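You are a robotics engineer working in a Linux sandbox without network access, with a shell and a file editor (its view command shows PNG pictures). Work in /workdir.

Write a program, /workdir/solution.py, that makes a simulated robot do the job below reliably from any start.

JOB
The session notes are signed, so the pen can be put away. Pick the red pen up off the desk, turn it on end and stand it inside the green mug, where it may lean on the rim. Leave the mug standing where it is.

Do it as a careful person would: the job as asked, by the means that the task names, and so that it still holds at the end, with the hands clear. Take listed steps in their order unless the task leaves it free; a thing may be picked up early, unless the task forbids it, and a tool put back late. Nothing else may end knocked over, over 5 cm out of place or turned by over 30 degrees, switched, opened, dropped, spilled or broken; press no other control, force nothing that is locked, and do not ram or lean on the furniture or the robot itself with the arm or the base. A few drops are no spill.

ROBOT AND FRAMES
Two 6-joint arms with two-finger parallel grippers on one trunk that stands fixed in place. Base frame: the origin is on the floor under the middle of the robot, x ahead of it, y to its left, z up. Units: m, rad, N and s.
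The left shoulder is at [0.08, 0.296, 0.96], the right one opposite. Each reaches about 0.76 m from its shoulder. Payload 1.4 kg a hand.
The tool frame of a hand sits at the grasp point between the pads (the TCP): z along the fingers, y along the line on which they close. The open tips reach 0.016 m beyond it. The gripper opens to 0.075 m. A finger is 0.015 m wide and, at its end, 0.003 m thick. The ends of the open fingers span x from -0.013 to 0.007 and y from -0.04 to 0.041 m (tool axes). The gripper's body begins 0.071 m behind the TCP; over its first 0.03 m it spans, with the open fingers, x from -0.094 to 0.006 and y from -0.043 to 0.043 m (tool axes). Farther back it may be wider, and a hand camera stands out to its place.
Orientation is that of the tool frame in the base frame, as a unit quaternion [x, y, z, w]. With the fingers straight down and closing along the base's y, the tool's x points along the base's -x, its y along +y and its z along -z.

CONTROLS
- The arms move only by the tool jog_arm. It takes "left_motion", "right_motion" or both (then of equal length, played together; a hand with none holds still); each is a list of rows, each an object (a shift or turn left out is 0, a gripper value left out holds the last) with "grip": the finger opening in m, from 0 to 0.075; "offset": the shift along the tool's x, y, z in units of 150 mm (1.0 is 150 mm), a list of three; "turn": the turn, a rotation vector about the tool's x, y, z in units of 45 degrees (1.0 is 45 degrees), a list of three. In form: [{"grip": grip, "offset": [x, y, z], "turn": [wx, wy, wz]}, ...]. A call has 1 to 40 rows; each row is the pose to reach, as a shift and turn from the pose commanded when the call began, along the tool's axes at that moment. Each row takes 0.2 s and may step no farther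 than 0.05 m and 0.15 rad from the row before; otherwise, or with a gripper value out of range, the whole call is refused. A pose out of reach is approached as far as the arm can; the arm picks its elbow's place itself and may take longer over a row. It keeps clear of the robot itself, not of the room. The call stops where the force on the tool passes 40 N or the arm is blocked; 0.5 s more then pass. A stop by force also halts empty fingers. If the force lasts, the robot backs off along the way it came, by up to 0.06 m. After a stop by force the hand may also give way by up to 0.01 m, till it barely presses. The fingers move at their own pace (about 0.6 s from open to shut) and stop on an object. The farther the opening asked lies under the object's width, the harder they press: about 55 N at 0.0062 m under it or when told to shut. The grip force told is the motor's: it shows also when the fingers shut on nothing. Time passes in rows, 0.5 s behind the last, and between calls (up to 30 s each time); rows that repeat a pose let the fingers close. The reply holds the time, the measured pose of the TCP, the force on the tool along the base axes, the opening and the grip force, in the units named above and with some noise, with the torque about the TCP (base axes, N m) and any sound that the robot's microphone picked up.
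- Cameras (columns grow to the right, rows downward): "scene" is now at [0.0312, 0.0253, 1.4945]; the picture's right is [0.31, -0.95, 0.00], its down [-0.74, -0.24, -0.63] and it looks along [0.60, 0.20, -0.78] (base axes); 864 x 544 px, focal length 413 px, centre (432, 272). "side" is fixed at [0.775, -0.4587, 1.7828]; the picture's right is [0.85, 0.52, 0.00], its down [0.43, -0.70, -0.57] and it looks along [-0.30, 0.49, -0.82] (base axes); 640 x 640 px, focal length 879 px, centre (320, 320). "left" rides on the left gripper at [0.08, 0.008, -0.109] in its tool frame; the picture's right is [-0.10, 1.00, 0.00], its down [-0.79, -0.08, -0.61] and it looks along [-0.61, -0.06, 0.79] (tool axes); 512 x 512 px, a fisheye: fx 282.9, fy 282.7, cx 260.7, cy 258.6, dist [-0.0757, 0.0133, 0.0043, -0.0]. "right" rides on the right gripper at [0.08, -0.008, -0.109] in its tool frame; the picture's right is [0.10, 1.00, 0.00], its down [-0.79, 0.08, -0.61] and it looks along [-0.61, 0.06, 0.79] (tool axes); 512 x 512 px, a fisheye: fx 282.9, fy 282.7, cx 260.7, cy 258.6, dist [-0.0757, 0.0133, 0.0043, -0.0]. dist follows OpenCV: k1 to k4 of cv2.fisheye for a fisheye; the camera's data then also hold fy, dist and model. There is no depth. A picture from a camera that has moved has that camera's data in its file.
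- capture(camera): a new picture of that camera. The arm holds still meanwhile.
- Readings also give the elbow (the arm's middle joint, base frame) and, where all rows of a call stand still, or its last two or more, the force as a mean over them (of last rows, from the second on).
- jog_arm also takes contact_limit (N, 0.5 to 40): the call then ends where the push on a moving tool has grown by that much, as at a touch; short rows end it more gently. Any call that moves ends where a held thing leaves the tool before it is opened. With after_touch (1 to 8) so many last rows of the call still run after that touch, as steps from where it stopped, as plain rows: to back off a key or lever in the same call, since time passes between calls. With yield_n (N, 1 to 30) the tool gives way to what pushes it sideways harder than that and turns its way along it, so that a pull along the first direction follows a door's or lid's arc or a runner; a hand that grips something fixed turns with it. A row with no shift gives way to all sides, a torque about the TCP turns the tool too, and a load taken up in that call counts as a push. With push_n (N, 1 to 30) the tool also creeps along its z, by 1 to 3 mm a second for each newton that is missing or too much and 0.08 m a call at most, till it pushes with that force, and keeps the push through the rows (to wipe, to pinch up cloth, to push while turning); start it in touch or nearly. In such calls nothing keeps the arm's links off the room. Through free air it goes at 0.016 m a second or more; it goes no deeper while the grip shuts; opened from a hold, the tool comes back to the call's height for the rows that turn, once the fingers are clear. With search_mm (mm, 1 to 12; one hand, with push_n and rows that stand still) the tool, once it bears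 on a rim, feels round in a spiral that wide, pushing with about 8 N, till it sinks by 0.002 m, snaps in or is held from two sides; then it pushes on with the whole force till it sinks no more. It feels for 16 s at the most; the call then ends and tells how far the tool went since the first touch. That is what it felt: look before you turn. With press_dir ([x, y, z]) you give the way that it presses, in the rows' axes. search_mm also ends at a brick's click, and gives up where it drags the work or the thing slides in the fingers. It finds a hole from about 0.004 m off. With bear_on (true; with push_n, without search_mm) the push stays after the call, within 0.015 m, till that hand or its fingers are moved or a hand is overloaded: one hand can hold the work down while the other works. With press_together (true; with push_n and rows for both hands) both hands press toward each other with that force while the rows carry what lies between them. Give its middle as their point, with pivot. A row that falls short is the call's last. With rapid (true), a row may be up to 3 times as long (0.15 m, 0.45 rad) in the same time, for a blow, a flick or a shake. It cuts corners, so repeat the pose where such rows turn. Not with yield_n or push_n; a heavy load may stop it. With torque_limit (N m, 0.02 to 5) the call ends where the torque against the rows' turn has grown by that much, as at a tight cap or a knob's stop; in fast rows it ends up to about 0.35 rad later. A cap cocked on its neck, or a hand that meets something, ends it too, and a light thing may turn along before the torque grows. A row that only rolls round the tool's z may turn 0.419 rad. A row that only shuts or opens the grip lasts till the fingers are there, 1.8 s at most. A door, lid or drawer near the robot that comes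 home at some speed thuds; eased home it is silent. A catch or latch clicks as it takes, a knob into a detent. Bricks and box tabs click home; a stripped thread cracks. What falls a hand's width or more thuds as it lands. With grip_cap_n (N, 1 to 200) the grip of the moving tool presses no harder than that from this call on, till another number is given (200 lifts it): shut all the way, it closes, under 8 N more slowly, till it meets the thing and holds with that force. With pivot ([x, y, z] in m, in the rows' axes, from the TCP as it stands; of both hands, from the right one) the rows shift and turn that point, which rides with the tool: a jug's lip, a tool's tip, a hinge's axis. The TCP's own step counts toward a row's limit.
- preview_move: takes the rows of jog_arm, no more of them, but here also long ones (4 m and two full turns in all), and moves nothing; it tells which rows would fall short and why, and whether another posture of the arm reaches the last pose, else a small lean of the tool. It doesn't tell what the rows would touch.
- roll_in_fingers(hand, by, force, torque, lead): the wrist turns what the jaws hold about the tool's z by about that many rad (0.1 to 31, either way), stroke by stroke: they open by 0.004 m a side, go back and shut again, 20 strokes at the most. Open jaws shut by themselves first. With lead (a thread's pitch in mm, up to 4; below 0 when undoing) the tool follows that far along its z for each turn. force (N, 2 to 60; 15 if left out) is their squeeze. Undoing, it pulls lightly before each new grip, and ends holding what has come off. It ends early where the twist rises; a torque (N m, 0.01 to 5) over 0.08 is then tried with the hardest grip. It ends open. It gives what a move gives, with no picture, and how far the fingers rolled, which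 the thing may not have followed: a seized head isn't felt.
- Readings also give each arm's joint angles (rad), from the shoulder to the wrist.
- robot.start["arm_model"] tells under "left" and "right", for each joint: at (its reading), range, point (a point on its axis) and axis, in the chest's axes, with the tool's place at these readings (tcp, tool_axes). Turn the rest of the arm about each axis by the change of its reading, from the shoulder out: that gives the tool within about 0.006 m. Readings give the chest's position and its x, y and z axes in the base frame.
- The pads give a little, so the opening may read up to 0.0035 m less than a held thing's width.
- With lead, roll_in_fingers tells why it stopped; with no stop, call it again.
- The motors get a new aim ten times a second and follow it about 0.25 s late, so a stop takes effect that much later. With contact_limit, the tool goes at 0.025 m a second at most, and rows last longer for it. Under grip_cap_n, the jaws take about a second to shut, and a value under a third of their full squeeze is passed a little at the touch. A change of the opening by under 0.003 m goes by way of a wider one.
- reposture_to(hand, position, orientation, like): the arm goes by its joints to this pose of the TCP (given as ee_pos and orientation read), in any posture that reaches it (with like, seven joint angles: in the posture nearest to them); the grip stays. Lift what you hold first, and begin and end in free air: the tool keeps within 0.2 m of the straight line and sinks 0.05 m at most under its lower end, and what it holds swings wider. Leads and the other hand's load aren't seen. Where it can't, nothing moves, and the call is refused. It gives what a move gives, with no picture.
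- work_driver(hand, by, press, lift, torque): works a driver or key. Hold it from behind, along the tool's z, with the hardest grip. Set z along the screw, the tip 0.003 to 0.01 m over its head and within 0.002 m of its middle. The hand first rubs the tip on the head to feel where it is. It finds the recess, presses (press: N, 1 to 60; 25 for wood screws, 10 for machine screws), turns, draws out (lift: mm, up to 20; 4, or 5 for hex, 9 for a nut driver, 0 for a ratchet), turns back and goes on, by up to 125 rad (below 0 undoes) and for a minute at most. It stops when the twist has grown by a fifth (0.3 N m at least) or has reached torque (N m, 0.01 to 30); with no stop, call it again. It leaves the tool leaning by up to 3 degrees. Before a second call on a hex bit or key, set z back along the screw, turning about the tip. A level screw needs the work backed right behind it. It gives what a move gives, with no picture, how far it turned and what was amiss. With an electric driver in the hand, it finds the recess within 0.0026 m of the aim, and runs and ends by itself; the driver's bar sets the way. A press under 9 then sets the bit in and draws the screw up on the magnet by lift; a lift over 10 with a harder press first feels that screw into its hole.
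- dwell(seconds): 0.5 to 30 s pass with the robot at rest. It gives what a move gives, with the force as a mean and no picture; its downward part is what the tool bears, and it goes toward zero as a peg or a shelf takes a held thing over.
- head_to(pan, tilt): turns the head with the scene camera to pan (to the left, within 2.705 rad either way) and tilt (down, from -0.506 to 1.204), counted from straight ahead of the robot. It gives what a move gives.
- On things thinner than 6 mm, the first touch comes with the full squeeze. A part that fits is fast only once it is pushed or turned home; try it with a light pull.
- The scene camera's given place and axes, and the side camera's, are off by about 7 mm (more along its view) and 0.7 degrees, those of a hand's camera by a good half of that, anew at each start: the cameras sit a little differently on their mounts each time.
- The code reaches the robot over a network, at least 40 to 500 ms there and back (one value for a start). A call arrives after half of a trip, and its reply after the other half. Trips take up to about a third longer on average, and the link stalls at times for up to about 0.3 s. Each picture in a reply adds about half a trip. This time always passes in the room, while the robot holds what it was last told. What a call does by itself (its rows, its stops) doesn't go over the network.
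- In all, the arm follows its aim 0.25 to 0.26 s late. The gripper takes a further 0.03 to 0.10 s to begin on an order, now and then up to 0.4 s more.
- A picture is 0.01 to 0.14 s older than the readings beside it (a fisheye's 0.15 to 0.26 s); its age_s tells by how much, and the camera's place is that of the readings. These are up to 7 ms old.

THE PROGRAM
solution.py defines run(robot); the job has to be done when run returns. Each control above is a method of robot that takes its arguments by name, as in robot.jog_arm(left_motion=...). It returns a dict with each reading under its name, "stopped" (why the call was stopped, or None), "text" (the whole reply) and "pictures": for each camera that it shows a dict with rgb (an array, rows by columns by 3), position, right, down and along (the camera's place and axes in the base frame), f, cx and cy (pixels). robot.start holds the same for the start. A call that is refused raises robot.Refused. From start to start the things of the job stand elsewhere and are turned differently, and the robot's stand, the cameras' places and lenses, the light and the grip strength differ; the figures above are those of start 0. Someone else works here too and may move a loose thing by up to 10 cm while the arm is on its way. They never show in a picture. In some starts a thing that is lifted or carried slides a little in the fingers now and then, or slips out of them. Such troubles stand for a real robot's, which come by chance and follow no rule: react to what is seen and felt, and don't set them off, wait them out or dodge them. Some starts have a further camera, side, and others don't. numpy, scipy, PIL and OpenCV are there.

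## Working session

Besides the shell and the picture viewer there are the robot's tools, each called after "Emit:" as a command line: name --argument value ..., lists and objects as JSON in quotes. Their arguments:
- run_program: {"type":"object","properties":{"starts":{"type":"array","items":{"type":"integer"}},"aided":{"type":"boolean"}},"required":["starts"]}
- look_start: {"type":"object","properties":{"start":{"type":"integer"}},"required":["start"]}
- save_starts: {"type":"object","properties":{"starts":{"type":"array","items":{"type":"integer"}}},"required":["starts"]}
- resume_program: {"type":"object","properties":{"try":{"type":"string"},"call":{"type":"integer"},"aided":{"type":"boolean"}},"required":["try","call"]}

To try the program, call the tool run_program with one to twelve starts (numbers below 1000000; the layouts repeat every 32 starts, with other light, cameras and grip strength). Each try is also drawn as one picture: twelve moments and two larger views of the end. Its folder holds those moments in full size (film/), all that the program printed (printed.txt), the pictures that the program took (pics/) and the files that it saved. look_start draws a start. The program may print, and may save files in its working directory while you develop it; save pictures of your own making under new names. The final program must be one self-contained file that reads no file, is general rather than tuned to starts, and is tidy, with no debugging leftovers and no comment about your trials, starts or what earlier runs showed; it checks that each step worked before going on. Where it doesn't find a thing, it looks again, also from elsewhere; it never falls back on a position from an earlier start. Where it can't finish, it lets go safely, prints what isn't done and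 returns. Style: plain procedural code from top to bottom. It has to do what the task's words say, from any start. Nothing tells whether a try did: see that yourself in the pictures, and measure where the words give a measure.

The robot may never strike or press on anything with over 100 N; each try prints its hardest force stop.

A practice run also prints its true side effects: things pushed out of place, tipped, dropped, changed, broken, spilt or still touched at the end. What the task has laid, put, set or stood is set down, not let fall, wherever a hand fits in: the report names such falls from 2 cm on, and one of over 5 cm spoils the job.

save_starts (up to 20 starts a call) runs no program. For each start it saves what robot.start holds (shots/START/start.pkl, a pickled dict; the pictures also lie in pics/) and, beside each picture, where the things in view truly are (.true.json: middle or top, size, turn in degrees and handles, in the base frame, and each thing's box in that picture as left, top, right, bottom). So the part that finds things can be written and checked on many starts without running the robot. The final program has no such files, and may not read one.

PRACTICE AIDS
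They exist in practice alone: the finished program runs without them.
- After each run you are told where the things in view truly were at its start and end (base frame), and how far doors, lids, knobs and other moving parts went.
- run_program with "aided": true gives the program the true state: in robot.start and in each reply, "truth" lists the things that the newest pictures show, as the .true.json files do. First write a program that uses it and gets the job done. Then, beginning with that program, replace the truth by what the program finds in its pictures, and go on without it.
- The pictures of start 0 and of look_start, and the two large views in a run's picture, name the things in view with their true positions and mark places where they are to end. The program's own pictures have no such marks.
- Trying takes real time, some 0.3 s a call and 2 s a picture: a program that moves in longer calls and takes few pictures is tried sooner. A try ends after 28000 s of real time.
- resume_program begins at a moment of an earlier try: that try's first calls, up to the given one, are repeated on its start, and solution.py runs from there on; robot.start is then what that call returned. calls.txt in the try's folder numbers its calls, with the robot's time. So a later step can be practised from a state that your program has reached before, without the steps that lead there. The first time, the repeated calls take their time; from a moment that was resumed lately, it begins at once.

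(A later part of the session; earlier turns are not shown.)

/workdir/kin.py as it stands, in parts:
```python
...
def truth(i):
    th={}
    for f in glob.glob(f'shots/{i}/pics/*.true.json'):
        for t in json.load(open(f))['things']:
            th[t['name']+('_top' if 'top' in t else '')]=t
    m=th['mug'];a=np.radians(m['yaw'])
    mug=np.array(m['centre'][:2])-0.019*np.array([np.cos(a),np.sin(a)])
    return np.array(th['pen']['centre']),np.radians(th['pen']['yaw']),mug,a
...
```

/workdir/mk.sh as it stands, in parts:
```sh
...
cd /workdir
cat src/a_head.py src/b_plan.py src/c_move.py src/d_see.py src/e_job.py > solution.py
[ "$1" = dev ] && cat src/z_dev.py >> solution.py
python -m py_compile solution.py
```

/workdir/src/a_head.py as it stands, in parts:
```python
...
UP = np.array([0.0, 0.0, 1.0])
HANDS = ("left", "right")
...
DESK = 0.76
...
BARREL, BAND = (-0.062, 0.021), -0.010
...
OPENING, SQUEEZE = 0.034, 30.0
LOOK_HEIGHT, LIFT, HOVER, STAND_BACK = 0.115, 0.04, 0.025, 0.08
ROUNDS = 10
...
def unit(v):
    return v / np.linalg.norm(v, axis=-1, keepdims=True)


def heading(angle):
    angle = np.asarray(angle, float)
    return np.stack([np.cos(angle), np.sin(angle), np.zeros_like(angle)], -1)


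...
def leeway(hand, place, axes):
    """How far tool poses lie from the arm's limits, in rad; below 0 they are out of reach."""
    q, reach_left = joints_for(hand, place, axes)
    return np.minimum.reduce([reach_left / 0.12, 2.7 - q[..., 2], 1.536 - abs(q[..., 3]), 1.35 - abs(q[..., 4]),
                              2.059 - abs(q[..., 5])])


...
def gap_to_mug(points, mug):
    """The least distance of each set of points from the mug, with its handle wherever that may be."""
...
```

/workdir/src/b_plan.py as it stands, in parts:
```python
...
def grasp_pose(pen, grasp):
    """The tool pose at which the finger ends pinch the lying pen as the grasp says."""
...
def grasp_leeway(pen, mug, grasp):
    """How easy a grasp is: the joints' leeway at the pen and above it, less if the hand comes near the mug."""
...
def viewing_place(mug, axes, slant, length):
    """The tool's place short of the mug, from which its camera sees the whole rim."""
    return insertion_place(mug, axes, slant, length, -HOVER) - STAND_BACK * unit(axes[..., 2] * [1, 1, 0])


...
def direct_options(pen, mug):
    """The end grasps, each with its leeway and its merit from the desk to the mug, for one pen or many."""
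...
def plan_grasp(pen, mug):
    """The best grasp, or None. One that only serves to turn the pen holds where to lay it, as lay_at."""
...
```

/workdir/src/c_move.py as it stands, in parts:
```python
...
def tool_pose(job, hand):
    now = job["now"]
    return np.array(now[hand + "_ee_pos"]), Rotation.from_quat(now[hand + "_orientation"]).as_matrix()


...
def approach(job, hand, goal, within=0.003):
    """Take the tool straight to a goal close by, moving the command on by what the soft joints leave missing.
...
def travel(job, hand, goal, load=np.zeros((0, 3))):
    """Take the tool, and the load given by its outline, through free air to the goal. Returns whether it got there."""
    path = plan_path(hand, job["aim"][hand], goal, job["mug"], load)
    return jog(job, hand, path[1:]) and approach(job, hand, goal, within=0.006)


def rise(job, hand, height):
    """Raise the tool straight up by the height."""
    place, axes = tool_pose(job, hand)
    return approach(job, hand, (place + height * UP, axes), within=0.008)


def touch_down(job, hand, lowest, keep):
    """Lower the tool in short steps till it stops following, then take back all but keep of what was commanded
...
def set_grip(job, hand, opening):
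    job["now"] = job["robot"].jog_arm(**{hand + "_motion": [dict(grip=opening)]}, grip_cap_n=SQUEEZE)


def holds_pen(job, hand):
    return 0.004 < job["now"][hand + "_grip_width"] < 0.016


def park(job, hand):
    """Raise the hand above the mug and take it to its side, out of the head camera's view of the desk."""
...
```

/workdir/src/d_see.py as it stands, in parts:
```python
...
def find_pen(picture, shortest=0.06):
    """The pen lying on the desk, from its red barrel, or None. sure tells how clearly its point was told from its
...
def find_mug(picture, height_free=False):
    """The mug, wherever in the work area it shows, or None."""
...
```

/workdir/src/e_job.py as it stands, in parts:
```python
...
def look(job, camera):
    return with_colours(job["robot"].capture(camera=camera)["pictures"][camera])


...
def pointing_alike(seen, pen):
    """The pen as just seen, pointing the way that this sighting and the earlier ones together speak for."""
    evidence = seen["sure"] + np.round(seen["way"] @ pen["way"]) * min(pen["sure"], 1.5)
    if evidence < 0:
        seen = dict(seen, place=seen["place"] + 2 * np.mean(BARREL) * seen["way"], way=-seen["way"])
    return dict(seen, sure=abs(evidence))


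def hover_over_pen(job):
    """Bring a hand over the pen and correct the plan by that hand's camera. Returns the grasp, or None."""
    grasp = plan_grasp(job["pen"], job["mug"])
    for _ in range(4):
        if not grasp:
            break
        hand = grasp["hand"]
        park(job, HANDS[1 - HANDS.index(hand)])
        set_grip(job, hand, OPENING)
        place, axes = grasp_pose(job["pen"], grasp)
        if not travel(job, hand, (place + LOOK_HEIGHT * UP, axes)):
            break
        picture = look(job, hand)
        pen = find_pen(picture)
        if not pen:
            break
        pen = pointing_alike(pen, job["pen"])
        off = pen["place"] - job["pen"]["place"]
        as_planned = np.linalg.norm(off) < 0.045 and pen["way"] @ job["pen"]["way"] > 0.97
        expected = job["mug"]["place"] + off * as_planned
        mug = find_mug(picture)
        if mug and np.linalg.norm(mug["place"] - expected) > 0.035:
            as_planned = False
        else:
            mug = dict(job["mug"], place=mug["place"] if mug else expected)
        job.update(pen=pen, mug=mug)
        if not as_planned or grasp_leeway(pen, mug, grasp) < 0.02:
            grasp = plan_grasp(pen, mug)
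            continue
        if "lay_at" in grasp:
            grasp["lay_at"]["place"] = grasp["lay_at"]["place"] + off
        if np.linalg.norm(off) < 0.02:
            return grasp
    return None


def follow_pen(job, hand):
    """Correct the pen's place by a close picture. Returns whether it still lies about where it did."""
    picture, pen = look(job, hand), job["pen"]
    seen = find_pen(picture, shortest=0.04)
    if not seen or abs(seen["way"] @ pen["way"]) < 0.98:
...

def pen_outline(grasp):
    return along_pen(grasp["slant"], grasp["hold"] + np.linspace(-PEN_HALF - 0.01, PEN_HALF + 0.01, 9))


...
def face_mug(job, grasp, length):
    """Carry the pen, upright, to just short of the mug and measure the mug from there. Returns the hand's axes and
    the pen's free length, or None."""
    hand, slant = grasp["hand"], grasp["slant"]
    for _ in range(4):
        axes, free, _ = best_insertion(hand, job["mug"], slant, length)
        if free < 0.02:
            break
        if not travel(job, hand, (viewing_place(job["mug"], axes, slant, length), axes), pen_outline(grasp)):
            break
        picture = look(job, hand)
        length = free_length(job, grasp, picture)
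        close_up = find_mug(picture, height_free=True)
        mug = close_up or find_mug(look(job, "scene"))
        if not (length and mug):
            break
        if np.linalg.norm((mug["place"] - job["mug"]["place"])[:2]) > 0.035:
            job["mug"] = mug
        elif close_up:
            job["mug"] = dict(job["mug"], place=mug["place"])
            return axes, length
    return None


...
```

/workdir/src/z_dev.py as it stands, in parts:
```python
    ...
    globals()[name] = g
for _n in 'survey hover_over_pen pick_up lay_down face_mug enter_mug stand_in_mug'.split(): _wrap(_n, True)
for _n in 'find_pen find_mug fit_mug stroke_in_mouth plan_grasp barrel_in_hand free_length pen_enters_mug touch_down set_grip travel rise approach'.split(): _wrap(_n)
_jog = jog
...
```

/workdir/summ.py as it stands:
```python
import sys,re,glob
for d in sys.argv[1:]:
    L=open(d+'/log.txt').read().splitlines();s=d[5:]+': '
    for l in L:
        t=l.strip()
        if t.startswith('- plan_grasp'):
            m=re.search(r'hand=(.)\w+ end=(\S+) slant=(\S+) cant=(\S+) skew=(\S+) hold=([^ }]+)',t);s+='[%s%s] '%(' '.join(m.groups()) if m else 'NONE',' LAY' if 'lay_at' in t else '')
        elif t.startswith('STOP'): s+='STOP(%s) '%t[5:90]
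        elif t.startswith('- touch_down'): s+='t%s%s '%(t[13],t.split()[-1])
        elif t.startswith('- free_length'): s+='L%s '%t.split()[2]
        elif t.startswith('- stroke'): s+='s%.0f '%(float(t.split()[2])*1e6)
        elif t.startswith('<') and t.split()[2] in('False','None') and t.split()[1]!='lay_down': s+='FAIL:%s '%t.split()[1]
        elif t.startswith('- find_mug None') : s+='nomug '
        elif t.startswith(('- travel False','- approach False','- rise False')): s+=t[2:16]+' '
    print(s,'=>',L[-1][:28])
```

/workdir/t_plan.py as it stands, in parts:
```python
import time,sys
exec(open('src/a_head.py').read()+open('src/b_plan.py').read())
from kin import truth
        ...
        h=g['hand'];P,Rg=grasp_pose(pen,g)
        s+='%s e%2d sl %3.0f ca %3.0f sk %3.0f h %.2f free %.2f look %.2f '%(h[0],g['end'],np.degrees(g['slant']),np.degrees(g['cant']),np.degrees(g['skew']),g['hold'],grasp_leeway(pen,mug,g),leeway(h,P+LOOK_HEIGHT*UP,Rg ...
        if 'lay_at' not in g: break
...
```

```bash
cd /workdir && python summ.py runs/007* runs/008*; cat runs/008*13*/log.txt | cut -c1-200 | grep -v "find_\|LOOK" | head -120
```

```text
007_start2: [l 1 -70 0 0 0.043] tT-2.7 L0.118 L0.118 tT-2.9 s52 s209  => The pen stands in the mug.
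007_start5: [l 1 77 0 0 0 LAY] tT1.4 tT1.4 s0 [l 1 -70 0 0 0.043] tT1.9 L0.112 L0.112 tT-0.5 s16 s638  => The pen stands in the mug.
008_start0: [l -1 -58 0 0 0.043] FAIL:pick_up [l -1 -58 0 -12 0.043] tT4.3 L0.116 L0.115 tT-8.3 s238  => The pen stands in the mug.
008_start1: [l -1 -64 -6 -12 0.043] [r -1 -58 6 -12 0.043] tT-2.3 L0.118 L0.116 tT-4.4 s150  => The pen stands in the mug.
008_start13: [l -1 -58 0 0 0.043] nomug FAIL:pick_up [l -1 -58 0 0 0.043] tT1.4 L0.113 FAIL:face_mug FAIL:stand_in_mug tT1.7 s0 [l -1 -58 0 0 0.043] tT1.5 STOP(left stopped in row 3 (left hand): the held thing left the tool; the commanded pose i) approach False rise False lef FAIL:pick_up s0 [l -1 -58 0 0 0.043] tT2.1 STOP(left stopped in row 3 (left hand): the held thing left the tool; the commanded pose i) approach False rise False lef FAIL:pick_up s0 [l -1 -58 6 0 0.043] tT3.7 L0.111 FAIL:face_mug FAIL:stand_in_mug tT3.0 s0 [l -1 -58 6 0 0.043] tT3.8 L0.112 FAIL:face_mug FAIL:stand_in_mug tT2.8 s0 [l -1 -58 6 0 0.043] tT3.7 L0.113 FAIL:face_mug FAIL:stand_in_mug tT2.7 s0 [l -1 -58 6 0 0.043] tT4.0 L0.113 FAIL:face_mug FAIL:stand_in_mug tT2.5 s0 [l -1 -58 0 -12 0.043] tT2.6 L0.116 FAIL:face_mug FAIL:stand_in_mug tT2.1 s0 [l -1 -58 0 0 0.043] tT2.1 L0.113 FAIL:face_mug FAIL:stand_in_mug tT2.9 s0  => Not done: the pen still lies
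008_start23: [l 1 77 0 0 0 LAY] FAIL:pick_up [l 1 -58 0 12 0.043] tT0.7 L0.12 L0.118 tT-3.6 s251  => The pen stands in the mug.
008_start24: [l 1 51 12 -30 0 LAY] tT-2.1 FAIL:pick_up [l 1 51 12 -30 0 LAY] tT-2.0 FAIL:pick_up [NONE] FAIL:hover_over_pen [NONE] FAIL:hover_over_pen [NONE] FAIL:hover_over_pen [NONE] FAIL:hover_over_pen [NONE] FAIL:hover_over_pen [NONE] FAIL:hover_over_pen [NONE] FAIL:hover_over_pen [NONE] FAIL:hover_over_pen  => Not done: the pen still lies
008_start3: [l 1 -58 0 0 0.043] tT1.5 L0.114 L0.113 tT-1.2 s169  => The pen stands in the mug.
008_start4: [r 1 -58 0 0 0.043] tT2.7 L0.116 L0.114 tT-1.9 s143  => The pen stands in the mug.
008_start7: [l 1 77 6 0 0 LAY] tT1.1 tT-0.5 s0 [l 1 -64 0 0 0.043] tT-0.6 L0.112 L0.111 tT-2.4 s165  => The pen stands in the mug.
 > survey
 < survey on the desk 
 > hover_over_pen
   - plan_grasp {hand=left end=-1 slant=-58 cant=0 skew=0 hold=0.043} 
   - set_grip None left at [0.272 0.454 1.004] aim [-0.  0.  0.] F [-0.6, 0.3, 0.3] w 0.034
   - travel True left at [0.478 0.137 0.89 ] aim [ 2. -3. -1.] F [-3.8, 3.0, 0.9] w 0.034
 < hover_over_pen {hand=left end=-1 slant=-58 cant=0 skew=0 hold=0.043} 
 > pick_up
 < pick_up False 
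 - set_grip None left at [0.485 0.115 0.836] aim [-3. -1. -4.] F [0.7, 0.1, 1.6] w 0.034
 > survey
   - rise True left at [0.485 0.114 0.875] aim [ 1. -3.  8.] F [2.1, -0.7, -1.5] w 0.034
 < survey on the desk 
 > hover_over_pen
   - plan_grasp {hand=left end=-1 slant=-58 cant=0 skew=0 hold=0.043} 
   - set_grip None left at [0.28  0.451 0.977] aim [ 0. -1.  3.] F [-0.6, -0.4, -1.2] w 0.034
   - travel True left at [0.515 0.078 0.893] aim [ 3. -3. -3.] F [-3.7, 4.2, -0.5] w 0.034
 < hover_over_pen {hand=left end=-1 slant=-58 cant=0 skew=0 hold=0.043} 
 > pick_up
   - touch_down True left at [0.523 0.059 0.776] aim [-2.  1. -8.] F [-0.2, -0.6, 2.5] w 0.034 above nominal 1.4
   - set_grip None left at [0.523 0.058 0.776] aim [-2.  2. -9.] F [-3.0, 3.4, 2.4] w 0.0191
   - set_grip None left at [0.524 0.058 0.776] aim [-3.  2. -9.] F [0.4, -0.9, 1.3] w 0.0083
   - rise True left at [0.524 0.058 0.817] aim [ 1. -3.  7.] F [1.9, -2.7, -2.6] w 0.0083
 < pick_up True 
 > stand_in_mug
   - barrel_in_hand (0.023 0.104) 
   - free_length 0.113 
   > face_mug
   < face_mug None 
 < stand_in_mug False 
 > lay_down
   - travel True left at [0.522 0.059 0.814] aim [-3.  2. -7.] F [-1.9, 1.1, 1.3] w 0.0083
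   - touch_down True left at [0.522 0.059 0.776] aim [-4.  2. -8.] F [-2.1, 1.4, 1.9] w 0.0083 above nominal 1.7
   - set_grip None left at [0.518 0.064 0.777] aim [ 0. -2. -8.] F [-0.1, -3.0, 2.5] w 0.034
 < lay_down None 
 > survey
   - rise True left at [0.518 0.063 0.873] aim [ 2. -2. 10.] F [0.3, 0.6, -2.0] w 0.0343
   - stroke_in_mouth 0 
 < survey on the desk 
 > hover_over_pen
   - plan_grasp {hand=left end=-1 slant=-58 cant=0 skew=0 hold=0.043} 
   - set_grip None left at [0.28  0.451 0.976] aim [ 0. -1.  4.] F [0.2, -1.4, -1.7] w 0.0343
   - travel True left at [0.52  0.076 0.894] aim [ 1. -2. -4.] F [-0.9, 1.3, 1.2] w 0.0343
 < hover_over_pen {hand=left end=-1 slant=-58 cant=0 skew=0 hold=0.043} 
 > pick_up
   - touch_down True left at [0.524 0.058 0.776] aim [ -3.   2. -10.] F [1.9, -3.1, 3.2] w 0.0343 above nominal 1.5
   - set_grip None left at [0.525 0.058 0.776] aim [ -3.   2. -10.] F [1.2, -1.3, 1.5] w 0.0182
   - set_grip None left at [0.525 0.058 0.776] aim [-3.  2. -9.] F [0.4, -0.8, 2.1] w 0.0083
   STOP left stopped in row 3 (left hand): the held thing left the tool; the commanded pose is now the measured one [0.525 0.057 0.816] [0.2, -0.4, -0.6]
   - approach False left at [0.525 0.057 0.816] aim [0. 0. 0.] F [0.2, -0.4, -0.6] w 0.0
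   - rise False left at [0.525 0.057 0.816] aim [0. 0. 0.] F [0.2, -0.4, -0.6] w 0.0
 < pick_up False 
 - set_grip None left at [0.525 0.057 0.816] aim [0. 0. 0.] F [0.1, -0.2, 0.0] w 0.034
 > survey
   - rise True left at [0.525 0.057 0.874] aim [ 2. -2. 10.] F [-0.1, 0.4, -2.3] w 0.034
   - stroke_in_mouth 0 
 < survey on the desk 
 > hover_over_pen
   - plan_grasp {hand=left end=-1 slant=-58 cant=0 skew=0 hold=0.043} 
   - set_grip None left at [0.28  0.451 0.978] aim [ 0. -1.  2.] F [-1.5, -2.2, -2.1] w 0.034
   - travel True left at [0.52  0.066 0.894] aim [ 0. -1. -4.] F [-5.1, 5.0, -0.5] w 0.034
 < hover_over_pen {hand=left end=-1 slant=-58 cant=0 skew=0 hold=0.043} 
 > pick_up
   - touch_down True left at [0.523 0.048 0.776] aim [-2.  1. -8.] F [1.8, -2.1, 0.5] w 0.034 above nominal 2.1
   - set_grip None left at [0.525 0.047 0.776] aim [-3.  1. -8.] F [1.7, -2.0, 1.8] w 0.0178
   - set_grip None left at [0.524 0.048 0.776] aim [-3.  0. -8.] F [-3.3, 4.5, 2.0] w 0.0083
   STOP left stopped in row 3 (left hand): the held thing left the tool; the commanded pose is now the measured one [0.524 0.048 0.816] [0.7, 0.2, 0.5]
   - approach False left at [0.524 0.048 0.816] aim [0. 0. 0.] F [0.7, 0.2, 0.5] w 0.0
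   - rise False left at [0.524 0.048 0.816] aim [0. 0. 0.] F [0.7, 0.2, 0.5] w 0.0
 < pick_up False 
 - set_grip None left at [0.524 0.048 0.816] aim [ 0. -0. -0.] F [-0.2, 1.0, -0.2] w 0.034
 > survey
   - rise True left at [0.523 0.048 0.875] aim [ 1. -2.  9.] F [-0.3, -0.7, -2.7] w 0.034
   - stroke_in_mouth 0 
 < survey on the desk 
 > hover_over_pen
   - plan_grasp {hand=left end=-1 slant=-58 cant=6 skew=0 hold=0.043} 
   - set_grip None left at [0.279 0.45  0.977] aim [1. 0. 3.] F [0.8, 0.7, -1.0] w 0.034
   - travel True left at [0.521 0.061 0.892] aim [ 1. -3. -3.] F [-3.0, 3.3, 0.2] w 0.034
 < hover_over_pen {hand=left end=-1 slant=-58 cant=6 skew=0 hold=0.043} 
 > pick_up
   - touch_down True left at [0.526 0.044 0.778] aim [ -1.   1. -11.] F [0.1, -2.4, 3.4] w 0.034 above nominal 3.7
   - set_grip None left at [0.528 0.043 0.777] aim [ -2.   2. -10.] F [-0.7, 0.7, 2.1] w 0.0182
   - set_grip None left at [0.527 0.043 0.777] aim [ -2.   2. -10.] F [-0.7, 0.3, 1.8] w 0.0079
   - rise True left at [0.528 0.043 0.818] aim [ 3. -2.  8.] F [2.2, -3.7, -3.0] w 0.0079
 < pick_up True 
 > stand_in_mug
   - barrel_in_hand (0.021 0.102) 
   - free_length 0.111 
   > face_mug
   < face_mug None 
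 < stand_in_mug False 
 > lay_down
   - travel True left at [0.525 0.044 0.811] aim [-0.  1. -6.] F [-4.0, 3.2, 1.2] w 0.0083
   - touch_down True left at [0.529 0.043 0.777] aim [-2.  2. -8.] F [3.0, -3.0, 0.2] w 0.0083 above nominal 3.0
   - set_grip None left at [0.534 0.038 0.779] aim [-7.  6. -9.] F [-0.4, 0.3, 0.8] w 0.034
 < lay_down None 
 > survey
   - rise True left at [0.533 0.039 0.874] aim [ 2. -2.  9.] F [-0.8, -0.4, -2.3] w 0.0343
   - stroke_in_mouth 0 
 < survey on the desk 
 > hover_over_pen
   - plan_grasp {hand=left end=-1 slant=-58 cant=6 skew=0 hold=0.043} 
   - set_grip None left at [0.278 0.452 0.977] aim [ 2. -2.  3.] F [-0.4, -0.8, -1.4] w 0.0343
   - travel True left at [0.525 0.058 0.894] aim [-0. -3. -4.] F [-8.8, 9.4, -1.7] w 0.0343
 < hover_over_pen {hand=left end=-1 slant=-58 cant=6 skew=0 hold=0.043} 
 > pick_up
   - touch_down True left at [0.53  0.042 0.778] aim [ -1.   4. -12.] F [-2.7, 1.7, 3.2] w 0.0343 above nominal 3.8
   - set_grip None left at [0.53  0.042 0.777] aim [ -1.   4. -11.] F [-2.8, 0.7, 2.3] w 0.0182
   - set_grip None left at [0.53  0.042 0.777] aim [ -1.   4. -10.] F [-2.3, 0.4, 1.5] w 0.0083
   - rise True left at [0.531 0.041 0.818] aim [ 2. -1. 10.] F [1.5, -2.5, -1.5] w 0.0083
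 < pick_up True 
 > stand_in_mug
   - barrel_in_hand (0.021 0.103) 
   - free_length 0.112 
   > face_mug
   < face_mug None 
 < stand_in_mug False 
 > lay_down
   - travel True left at [0.531 0.04  0.818] aim [-1.  1. -4.] F [-4.8, 4.2, 1.5] w 0.0083
```

```bash
cd /workdir && for d in runs/008_start0 runs/008_start13 runs/008_start23; do echo $d; grep LOOK $d/log.txt | cut -c1-140 | head -7; done; python - <<'E'
from kin import truth
import numpy as np
np.set_printoptions(precision=3,suppress=True)
for i in range(32):
    p,yaw,m,a=truth(i); print(i,p[:2],round(np.degrees(yaw)),m,round(np.degrees(a)), 'dist %.3f'%np.linalg.norm(p[:2]-m))
E
```

```text
runs/008_start0
   LOOK 1 scene  TRUE pen [0.56, 0.171, 0.765] yaw 109.0 tilt 0 z [0.76, 0.77] mug [0.66  0.094]
   LOOK 2 left  TRUE pen [0.56, 0.171, 0.765] yaw 109.0 tilt 0 z [0.76, 0.77] mug [0.661 0.095]
   LOOK 3 left  TRUE pen [0.579, 0.114, 0.765] yaw 109.0 tilt 0 z [0.76, 0.77] mug [0.661 0.095]
   LOOK 4 scene  TRUE pen [0.579, 0.114, 0.765] yaw 109.0 tilt 0 z [0.76, 0.77] mug [0.66  0.094]
   LOOK 5 left  TRUE pen [0.579, 0.114, 0.765] yaw 109.0 tilt 0 z [0.76, 0.77] mug [0.661 0.095]
   LOOK 6 left  TRUE pen [0.579, 0.114, 0.765] yaw 109.0 tilt 0 z [0.76, 0.77] mug [0.661 0.095]
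   LOOK 7 left  TRUE pen [0.579, 0.114, 0.765] yaw 109.0 tilt 0 z [0.76, 0.77] mug [0.661 0.095]
runs/008_start13
   LOOK 1 scene  TRUE pen [0.512, 0.156, 0.765] yaw -130.0 tilt 0 z [0.76, 0.77] mug [ 0.652 -0.214]
   LOOK 2 left  TRUE pen [0.512, 0.156, 0.765] yaw -130.0 tilt 0 z [0.76, 0.77] mug [ 0.651 -0.214]
   LOOK 3 left  TRUE pen [0.556, 0.091, 0.765] yaw -138.0 tilt 162 z [0.759, 0.772] mug [ 0.651 -0.214]
   LOOK 4 scene  TRUE pen [0.556, 0.091, 0.765] yaw -138.0 tilt 162 z [0.759, 0.772] mug [ 0.652 -0.214]
   LOOK 5 left  TRUE pen [0.556, 0.091, 0.765] yaw -138.0 tilt 162 z [0.759, 0.772] mug [ 0.651 -0.214]
   LOOK 6 left  TRUE pen [0.556, 0.091, 0.765] yaw -138.0 tilt 162 z [0.759, 0.772] mug [ 0.651 -0.214]
   LOOK 7 left  TRUE pen [0.556, 0.091, 0.765] yaw -138.0 tilt 162 z [0.759, 0.772] mug [ 0.651 -0.214]
runs/008_start23
   LOOK 1 scene  TRUE pen [0.531, 0.184, 0.765] yaw 26.0 tilt 0 z [0.76, 0.77]
   LOOK 2 left  TRUE pen [0.531, 0.184, 0.765] yaw 26.0 tilt 0 z [0.76, 0.77] mug [ 0.732 -0.044]
   LOOK 3 left  TRUE pen [0.529, 0.116, 0.764] yaw 25.0 tilt 54 z [0.756, 0.772] mug [ 0.732 -0.044]
   LOOK 4 scene  TRUE pen [0.529, 0.116, 0.764] yaw 25.0 tilt 54 z [0.756, 0.772] mug [ 0.731 -0.044]
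   LOOK 5 left  TRUE pen [0.529, 0.116, 0.764] yaw 25.0 tilt 54 z [0.756, 0.772] mug [ 0.732 -0.044]
   LOOK 6 left  TRUE pen [0.529, 0.116, 0.764] yaw 25.0 tilt 54 z [0.756, 0.772] mug [ 0.732 -0.044]
   LOOK 7 left  TRUE pen [0.529, 0.116, 0.764] yaw 25.0 tilt 54 z [0.756, 0.772] mug [ 0.732 -0.044]
0 [0.56  0.171] 109 [0.661 0.095] -92 dist 0.126
1 [ 0.494 -0.125] -93 [ 0.61  -0.257] -105 dist 0.175
2 [0.488 0.025] -100 [ 0.615 -0.121] 5 dist 0.193
3 [0.492 0.099] -86 [ 0.616 -0.023] 25 dist 0.174
4 [ 0.399 -0.041] -51 [ 0.576 -0.2  ] 4 dist 0.238
5 [0.5   0.176] 3 [ 0.618 -0.169] 72 dist 0.365
6 [0.574 0.105] -66 [ 0.484 -0.092] -169 dist 0.217
7 [0.539 0.172] 21 [ 0.644 -0.113] 125 dist 0.303
8 [0.515 0.119] -17 [ 0.525 -0.133] -128 dist 0.252
9 [0.425 0.158] 93 [ 0.625 -0.142] 173 dist 0.361
10 [0.416 0.128] 39 [0.617 0.079] -103 dist 0.207
11 [ 0.484 -0.034] 72 [ 0.591 -0.185] -155 dist 0.185
12 [0.543 0.191] 41 [ 0.478 -0.074] 139 dist 0.273
13 [0.512 0.156] -130 [ 0.651 -0.214] -44 dist 0.395
14 [0.493 0.093] -119 [ 0.58  -0.134] -86 dist 0.243
15 [0.474 0.021] 74 [0.61  0.013] -96 dist 0.136
16 [0.5   0.165] 155 [ 0.549 -0.003] -31 dist 0.175
17 [0.505 0.034] -7 [ 0.659 -0.093] -97 dist 0.200
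18 [0.559 0.125] 11 [ 0.594 -0.036] 95 dist 0.165
19 [0.453 0.06 ] 129 [0.669 0.055] 174 dist 0.216
20 [0.468 0.08 ] 21 [ 0.58 -0.22] -60 dist 0.320
21 [0.491 0.004] -99 [ 0.558 -0.167] 137 dist 0.184
22 [ 0.452 -0.122] 56 [ 0.589 -0.007] -35 dist 0.179
23 [0.531 0.184] 26 [ 0.732 -0.044] -170 dist 0.304
24 [ 0.623 -0.003] 20 [ 0.581 -0.102] -26 dist 0.107
25 [0.496 0.026] 4 [ 0.439 -0.1  ] -56 dist 0.138
26 [0.514 0.034] 37 [ 0.681 -0.188] 175 dist 0.277
27 [ 0.394 -0.048] 97 [ 0.53  -0.105] 68 dist 0.147
28 [0.524 0.155] 30 [ 0.614 -0.191] -11 dist 0.358
29 [0.546 0.012] -160 [ 0.635 -0.185] -174 dist 0.216
30 [0.524 0.057] -48 [0.673 0.034] 102 dist 0.151
31 [0.607 0.026] -26 [ 0.612 -0.113] -179 dist 0.139
```

```bash
cd /workdir && cp -r src src_v1 && python - <<'E'
import re
p='src/e_job.py';s=open(p).read()
old=s[s.index('def hover_over_pen'):s.index('def pen_outline')]
new='''def hover_over_pen(job):
    """Bring a hand over the pen and correct the plan by that hand's camera. Returns the grasp, or None."""
    grasp = plan_grasp(job["pen"], job["mug"])
    for _ in range(4):
        if not grasp:
            break
        hand = grasp["hand"]
        park(job, HANDS[1 - HANDS.index(hand)])
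        set_grip(job, hand, OPENING)
        place, axes = grasp_pose(job["pen"], grasp)
        height = max((h for h in LOOK_HEIGHTS if leeway(hand, place + h * UP, axes) > 0.02), default=min(LOOK_HEIGHTS))
        if not travel(job, hand, (place + height * UP, axes)):
            break
        picture = look(job, hand)
        pen = find_pen(picture)
        if not pen:
            break
        pen = pointing_alike(pen, job["pen"])
        off = pen["place"] - job["pen"]["place"]
        as_planned = np.linalg.norm(off) < 0.045 and pen["way"] @ job["pen"]["way"] > 0.97
        expected = job["mug"]["place"] + off * as_planned
        mug = find_mug(picture)
        if not mug or np.linalg.norm(mug["place"] - pen["place"]) > 0.22:
            mug = dict(job["mug"], place=expected)
        elif np.linalg.norm(mug["place"] - expected) < 0.035:
            mug = dict(job["mug"], place=mug["place"])
        else:
            as_planned = False
        job.update(pen=pen, mug=mug)
        if not as_planned or grasp_leeway(pen, mug, grasp) < 0:
            grasp = plan_grasp(pen, mug)
            continue
        if "lay_at" in grasp:
            grasp["lay_at"]["place"] = grasp["lay_at"]["place"] + off
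        if np.linalg.norm(off) < 0.02:
            return grasp
    return None


def follow_pen(job, hand, read_high=0.0):
    """Correct the pen's place by a close picture, from a hand that is read too high by so much. Returns whether the
    pen still lies about where it did."""
    picture, pen = look(job, hand), job["pen"]
    picture["position"] = picture["position"] - read_high * UP
    seen = find_pen(picture, shortest=0.04)
    if not seen or abs(seen["way"] @ pen["way"]) < 0.98:
        return False
    way = seen["way"] * np.sign(seen["way"] @ pen["way"])
    off = seen["place"] + np.mean(BARREL) * (seen["way"] - way) - pen["place"]
    lengthwise = (off @ way) * way
    from_above = unit(pen["place"] - picture["position"])[2] < -0.85
    if np.linalg.norm(off - lengthwise) > 0.018 or np.linalg.norm(lengthwise) > (0.025 if from_above else 0.05):
        return False
    job["pen"] = dict(pen, way=way, place=pen["place"] + (off if seen["whole"] and from_above else off - lengthwise))
    return True


def straddle_pen(job, grasp):
    """Set the open finger ends on the desk, one on each side of the pen. Returns whether the pen lies between them."""
    hand = grasp["hand"]
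    for height in (0.06, 0.028):
        place, axes = grasp_pose(job["pen"], grasp)
        if not (approach(job, hand, (place + height * UP, axes)) and follow_pen(job, hand)):
            return False
    for allowed in (0.005, 0.007, 0.01):
        place, axes = grasp_pose(job["pen"], grasp)
        if not approach(job, hand, (place + 0.022 * UP, axes), within=0.0025):
            break
        touch_down(job, hand, place[2] - 0.018, keep=0.002)
        touched = tool_pose(job, hand)[0]
        if not follow_pen(job, hand, touched[2] - place[2] - 0.0015 - 0.6 * OPENING * abs(np.sin(grasp["cant"]))):
            break
        if abs((grasp_pose(job["pen"], grasp)[0] - touched)[:2] @ axes[:2, 1]) < allowed:
            return True
        rise(job, hand, 0.022)
    return False


def pick_up(job, grasp):
    """Pinch the pen with the finger ends on the desk and lift it. Returns whether it is held."""
    hand = grasp["hand"]
    if not straddle_pen(job, grasp):
        return False
    set_grip(job, hand, 0.018)
    touch_down(job, hand, tool_pose(job, hand)[0][2] - 0.015, keep=0.002 + 0.006 * abs(np.sin(grasp["cant"])))
    set_grip(job, hand, 0.0)
    if not holds_pen(job, hand):
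        return False
    job["picked"] = True
    return rise(job, hand, LIFT) and holds_pen(job, hand)


'''
s=s.replace(old,new)
s=s.replace('''        if free < 0.02:
            break
        if not travel(job, hand, (viewing_place(job["mug"], axes, slant, length), axes), pen_outline(grasp)):
            break
''','''        goal = viewing_place(job["mug"], axes, slant, length), axes
        if free < -0.05 or not travel(job, hand, goal, pen_outline(grasp)):
            break
''')
open(p,'w').write(s)
p='src/a_head.py';s=open(p).read()
s=s.replace('LOOK_HEIGHT, LIFT, HOVER, STAND_BACK = 0.115, 0.04, 0.025, 0.08','LOOK_HEIGHTS = (0.07, 0.09, 0.115)\nLIFT, HOVER, STAND_BACK = 0.04, 0.025, 0.08')
open(p,'w').write(s)
p='src/z_dev.py';s=open(p).read()
s=s.replace("'survey hover_over_pen pick_up lay_down","'survey hover_over_pen pick_up lay_down")
s=s.replace("'find_pen find_mug fit_mug","'follow_pen find_pen find_mug fit_mug")
open(p,'w').write(s)
E
sed -i 's/LOOK_HEIGHT\*UP/0.115*UP/' t_plan.py
cat > t_mc.py <<'E'
import time,sys
exec(open('src/a_head.py').read()+open('src/b_plan.py').read())
from kin import truth
np.set_printoptions(precision=3,suppress=True,linewidth=200)
rng=np.random.default_rng(int(sys.argv[1]));what=sys.argv[2]
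bad=0;n=0;relay=0
for i in range(32):
  p,yaw,m,a=truth(i)
  for k in range(int(sys.argv[3])):
    while True:
        d=rng.uniform(.04,.1)*heading(rng.uniform(0,6.283))
        pen=dict(place=p+d*(what=='pen'),way=heading(yaw+rng.normal(0,.1)));mug=dict(place=np.array([*m,DESK])+d*(what=='mug'),handles=a+np.radians([-20,0,20]))
        pts=pen['place']+np.outer(np.linspace(-.07,.07,9),pen['way'])
        if gap_to_mug(pts,mug)>0.015 and pts[:,0].min()>.33: break
    n+=1;pen0=pen;steps=0
    for _ in range(4):
        g=plan_grasp(pen,mug)
        if g is None or 'lay_at' not in g: break
        pen=g['lay_at'];steps+=1
    relay+=steps>0
    if g is None or 'lay_at' in g:
        bad+=1;print(i,'NONE' if g is None else 'LOOP',steps,pen0['place'][:2],round(np.degrees(np.arctan2(*pen0['way'][1::-1]))),mug['place'][:2],round(np.degrees(a)),'gap %.3f'%gap_to_mug(pts,mug),flush=True)
print(n,'bad',bad,'relay',relay)
E
(timeout 550 python t_mc.py 1 pen 5 > mc1.txt &  timeout 550 python t_mc.py 2 mug 3 > mc2.txt; wait); cat mc1.txt mc2.txt
```

```text
13 LOOP 4 [0.587 0.172] -133 [ 0.651 -0.214] -44 gap 0.314
13 LOOP 4 [0.567 0.236] -130 [ 0.651 -0.214] -44 gap 0.378
24 NONE 0 [ 0.686 -0.008] 23 [ 0.581 -0.102] -26 gap 0.038
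160 bad 3 relay 65
23 LOOP 4 [0.531 0.184] 30 [ 0.829 -0.051] -170 gap 0.297
24 NONE 0 [ 0.623 -0.003] 10 [ 0.602 -0.063] -26 gap 0.017
24 NONE 0 [ 0.623 -0.003] 17 [ 0.607 -0.065] -26 gap 0.015
96 bad 3 relay 34
```

```bash
cd /workdir && cat > t_loop.py <<'E'
import time,sys
exec(open('src/a_head.py').read()+open('src/b_plan.py').read())
np.set_printoptions(precision=3,suppress=True,linewidth=200)
for p,yaw,m,a in (([.587,.172],-133,[.651,-.214],-44),([.567,.236],-130,[.651,-.214],-44),([.512,.156],-130,[.651,-.214],-44),([.531,.184],30,[.80,-.05],-170)):
    pen=dict(place=np.array([*p,.765]),way=heading(np.radians(yaw)));mug=dict(place=np.array([*m,DESK]),handles=np.radians([a-20,a,a+20]))
    print('--')
    for _ in range(7):
        t=time.time();g=plan_grasp(pen,mug)
        if g is None: print('none');break
        print(pen['place'][:2],round(np.degrees(np.arctan2(*pen['way'][1::-1]))),g['hand'],g['end'],np.degrees([g['slant'],g['cant'],g['skew']]),g['hold'],'best direct %.2f'%max(o[1] for o in direct_options(pen,mug)),'%.1fs'%(time.time()-t))
        if 'lay_at' not in g: break
        pen=g['lay_at']
E
timeout 300 python t_loop.py
```

```text
--
[0.587 0.172] -133 left 1 [122.   0.   0.] -0.04 best direct 0.04 3.2s
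[0.587 0.172] -133 left 1 [122.   0.   0.] -0.04 best direct 0.04 3.1s
[0.587 0.172] -133 left 1 [122.   0.   0.] -0.04 best direct 0.04 3.0s
[0.587 0.172] -133 left 1 [122.   0.   0.] -0.04 best direct 0.04 3.0s
[0.587 0.172] -133 left 1 [122.   0.   0.] -0.04 best direct 0.04 3.0s
[0.587 0.172] -133 left 1 [122.   0.   0.] -0.04 best direct 0.04 3.1s
[0.587 0.172] -133 left 1 [122.   0.   0.] -0.04 best direct 0.04 3.0s
--
[0.567 0.236] -130 left -1 [77.  6.  0.] 0.0 best direct 0.04 3.2s
[0.567 0.201] -130 left -1 [77.  6.  0.] 0.0 best direct 0.04 3.2s
[0.567 0.201] -130 left -1 [77.  6.  0.] 0.0 best direct 0.04 3.3s
[0.567 0.201] -130 left -1 [77.  6.  0.] 0.0 best direct 0.04 3.2s
[0.567 0.201] -130 left -1 [77.  6.  0.] 0.0 best direct 0.04 3.3s
[0.567 0.201] -130 left -1 [77.  6.  0.] 0.0 best direct 0.04 3.3s
[0.567 0.201] -130 left -1 [77.  6.  0.] 0.0 best direct 0.04 3.3s
--
[0.512 0.156] -130 left 1 [77. -6. 15.] 0.0 best direct 0.04 3.7s
[0.512 0.046] -85 right -1 [-58.   0.   0.] 0.043 best direct 0.25 0.4s
--
[0.531 0.184] 30 left 1 [77.  6.  0.] -0.04 best direct -0.23 3.4s
[0.531 0.074] 90 left 1 [122.   0.   0.] 0.0 best direct 0.04 3.5s
[0.556 0.049] 90 left 1 [122.   0.   0.] -0.04 best direct 0.04 3.3s
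[0.556 0.014] 90 left 1 [122.   0.   0.] -0.04 best direct 0.04 3.5s
[0.556 0.014] 90 left 1 [122.   0.   0.] -0.04 best direct 0.04 3.4s
[0.556 0.014] 90 left 1 [122.   0.   0.] -0.04 best direct 0.04 3.3s
[0.556 0.014] 90 left 1 [122.   0.   0.] -0.04 best direct 0.04 3.2s
```

```bash
cd /workdir && cat mont.py; python mont.py 3 600 shots/13/pics/*scene.png shots/24/pics/*scene.png shots/23/pics/*scene.png shots/4/pics/*scene.png shots/25/pics/*scene.png shots/9/pics/*scene.png; python - <<'E'
import json,glob
names={}
for i in range(32):
    for f in glob.glob(f'shots/{i}/pics/*.true.json'):
        for t in json.load(open(f))['things']:
            names.setdefault(t['name'],{})[i]=t
for n,v in names.items():
    print(n,len(v),list(v.values())[0])
E
```

```text
import sys,glob,pickle,cv2,numpy as np
# usage: mont.py cols size files...
cols=int(sys.argv[1]);size=int(sys.argv[2]);ims=[]
for f in sys.argv[3:]:
    if f.endswith('.pkl'):
        d=pickle.load(open(f,'rb'));im=np.ascontiguousarray(d['pic']['rgb'][...,::-1])
    else: im=cv2.imread(f)
    if im.shape[1]==864: im=im[80:400,272:592]
    im=cv2.resize(im,(size,size),interpolation=cv2.INTER_AREA if im.shape[0]>size else cv2.INTER_CUBIC)
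    cv2.putText(im,f.replace('runs/','').replace('start','s').replace('.pkl',''),(3,14),0,0.42,(0,255,255),1);ims.append(im)
while len(ims)%cols: ims.append(ims[0]*0)
cv2.imwrite('pics/a.png',np.vstack([np.hstack(ims[i:i+cols]) for i in range(0,len(ims),cols)]))
pen 32 {'name': 'pen', 'centre': [0.56, 0.171, 0.765], 'size': [0.142, 0.012, 0.01], 'yaw': 109.0, 'tilt': 0, 'foot_top_z': [0.76, 0.77], 'box': [199, 297, 278, 326]}
mug 32 {'name': 'mug', 'centre': [0.66, 0.076, 0.807], 'size': [0.116, 0.078, 0.095], 'yaw': -92.0, 'tilt': 0, 'foot_top_z': [0.76, 0.855], 'handles': [[0.658, 0.023, 0.815]], 'box': [189, 336, 229, 403]}
sticky notes 32 {'name': 'sticky notes', 'centre': [0.45, 0.41, 0.765], 'size': [0.076, 0.076, 0.01], 'yaw': -78.0, 'tilt': 0, 'foot_top_z': [0.76, 0.77], 'box': [369, 204, 424, 268]}
headphone plug 17 {'name': 'headphone plug', 'centre': [0.651, 0.41, 0.767], 'size': [0.014, 0.014, 0.075], 'yaw': -90.0, 'tilt': 90, 'foot_top_z': [0.76, 0.774]}
headphone lead 16 {'name': 'headphone lead', 'centre': [0.485, 0.592, 0.765], 'corners': [[0.63, 0.66, 0.803], [0.409, 0.712, 0.762], [0.401, 0.539, 0.762], [0.563, 0.41, 0.767]], 'top_z': 0.804, 'box': [231, 215, 408, 313]}
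space bar 3 {'name': 'space bar', 'centre': [0.734, -0.174, 0.767], 'handles': [[0.734, -0.174, 0.768]], 'moves': 'slides', 'axis': [0.04, 0.0, -1.0], 'now': -0.0, 'shut_open': [0.0, 0.001], 'box': [61, 342, 90, 353]}
second alt key 2 {'name': 'second alt key', 'centre': [0.736, -0.249, 0.767], 'handles': [[0.735, -0.249, 0.768]], 'moves': 'slides', 'axis': [0.04, 0.0, -1.0], 'now': -0.0, 'shut_open': [0.0, 0.001]}
alt key 1 {'name': 'alt key', 'centre': [0.733, -0.099, 0.767], 'handles': [[0.733, -0.099, 0.768]], 'moves': 'slides', 'axis': [0.04, 0.0, -1.0], 'now': -0.0, 'shut_open': [0.0, 0.001]}
wired headphones 1 {'name': 'wired headphones', 'centre': [0.717, 0.56, 0.794], 'size': [0.168, 0.171, 0.087], 'yaw': -90.0, 'tilt': 15, 'foot_top_z': [0.73, 0.858], 'box': [225, 342, 309, 386]}
menu key 1 {'name': 'menu key', 'centre': [0.736, -0.272, 0.767], 'handles': [[0.736, -0.272, 0.768]], 'moves': 'slides', 'axis': [0.04, 0.0, -1.0], 'now': -0.0, 'shut_open': [0.0, 0.001]}
```

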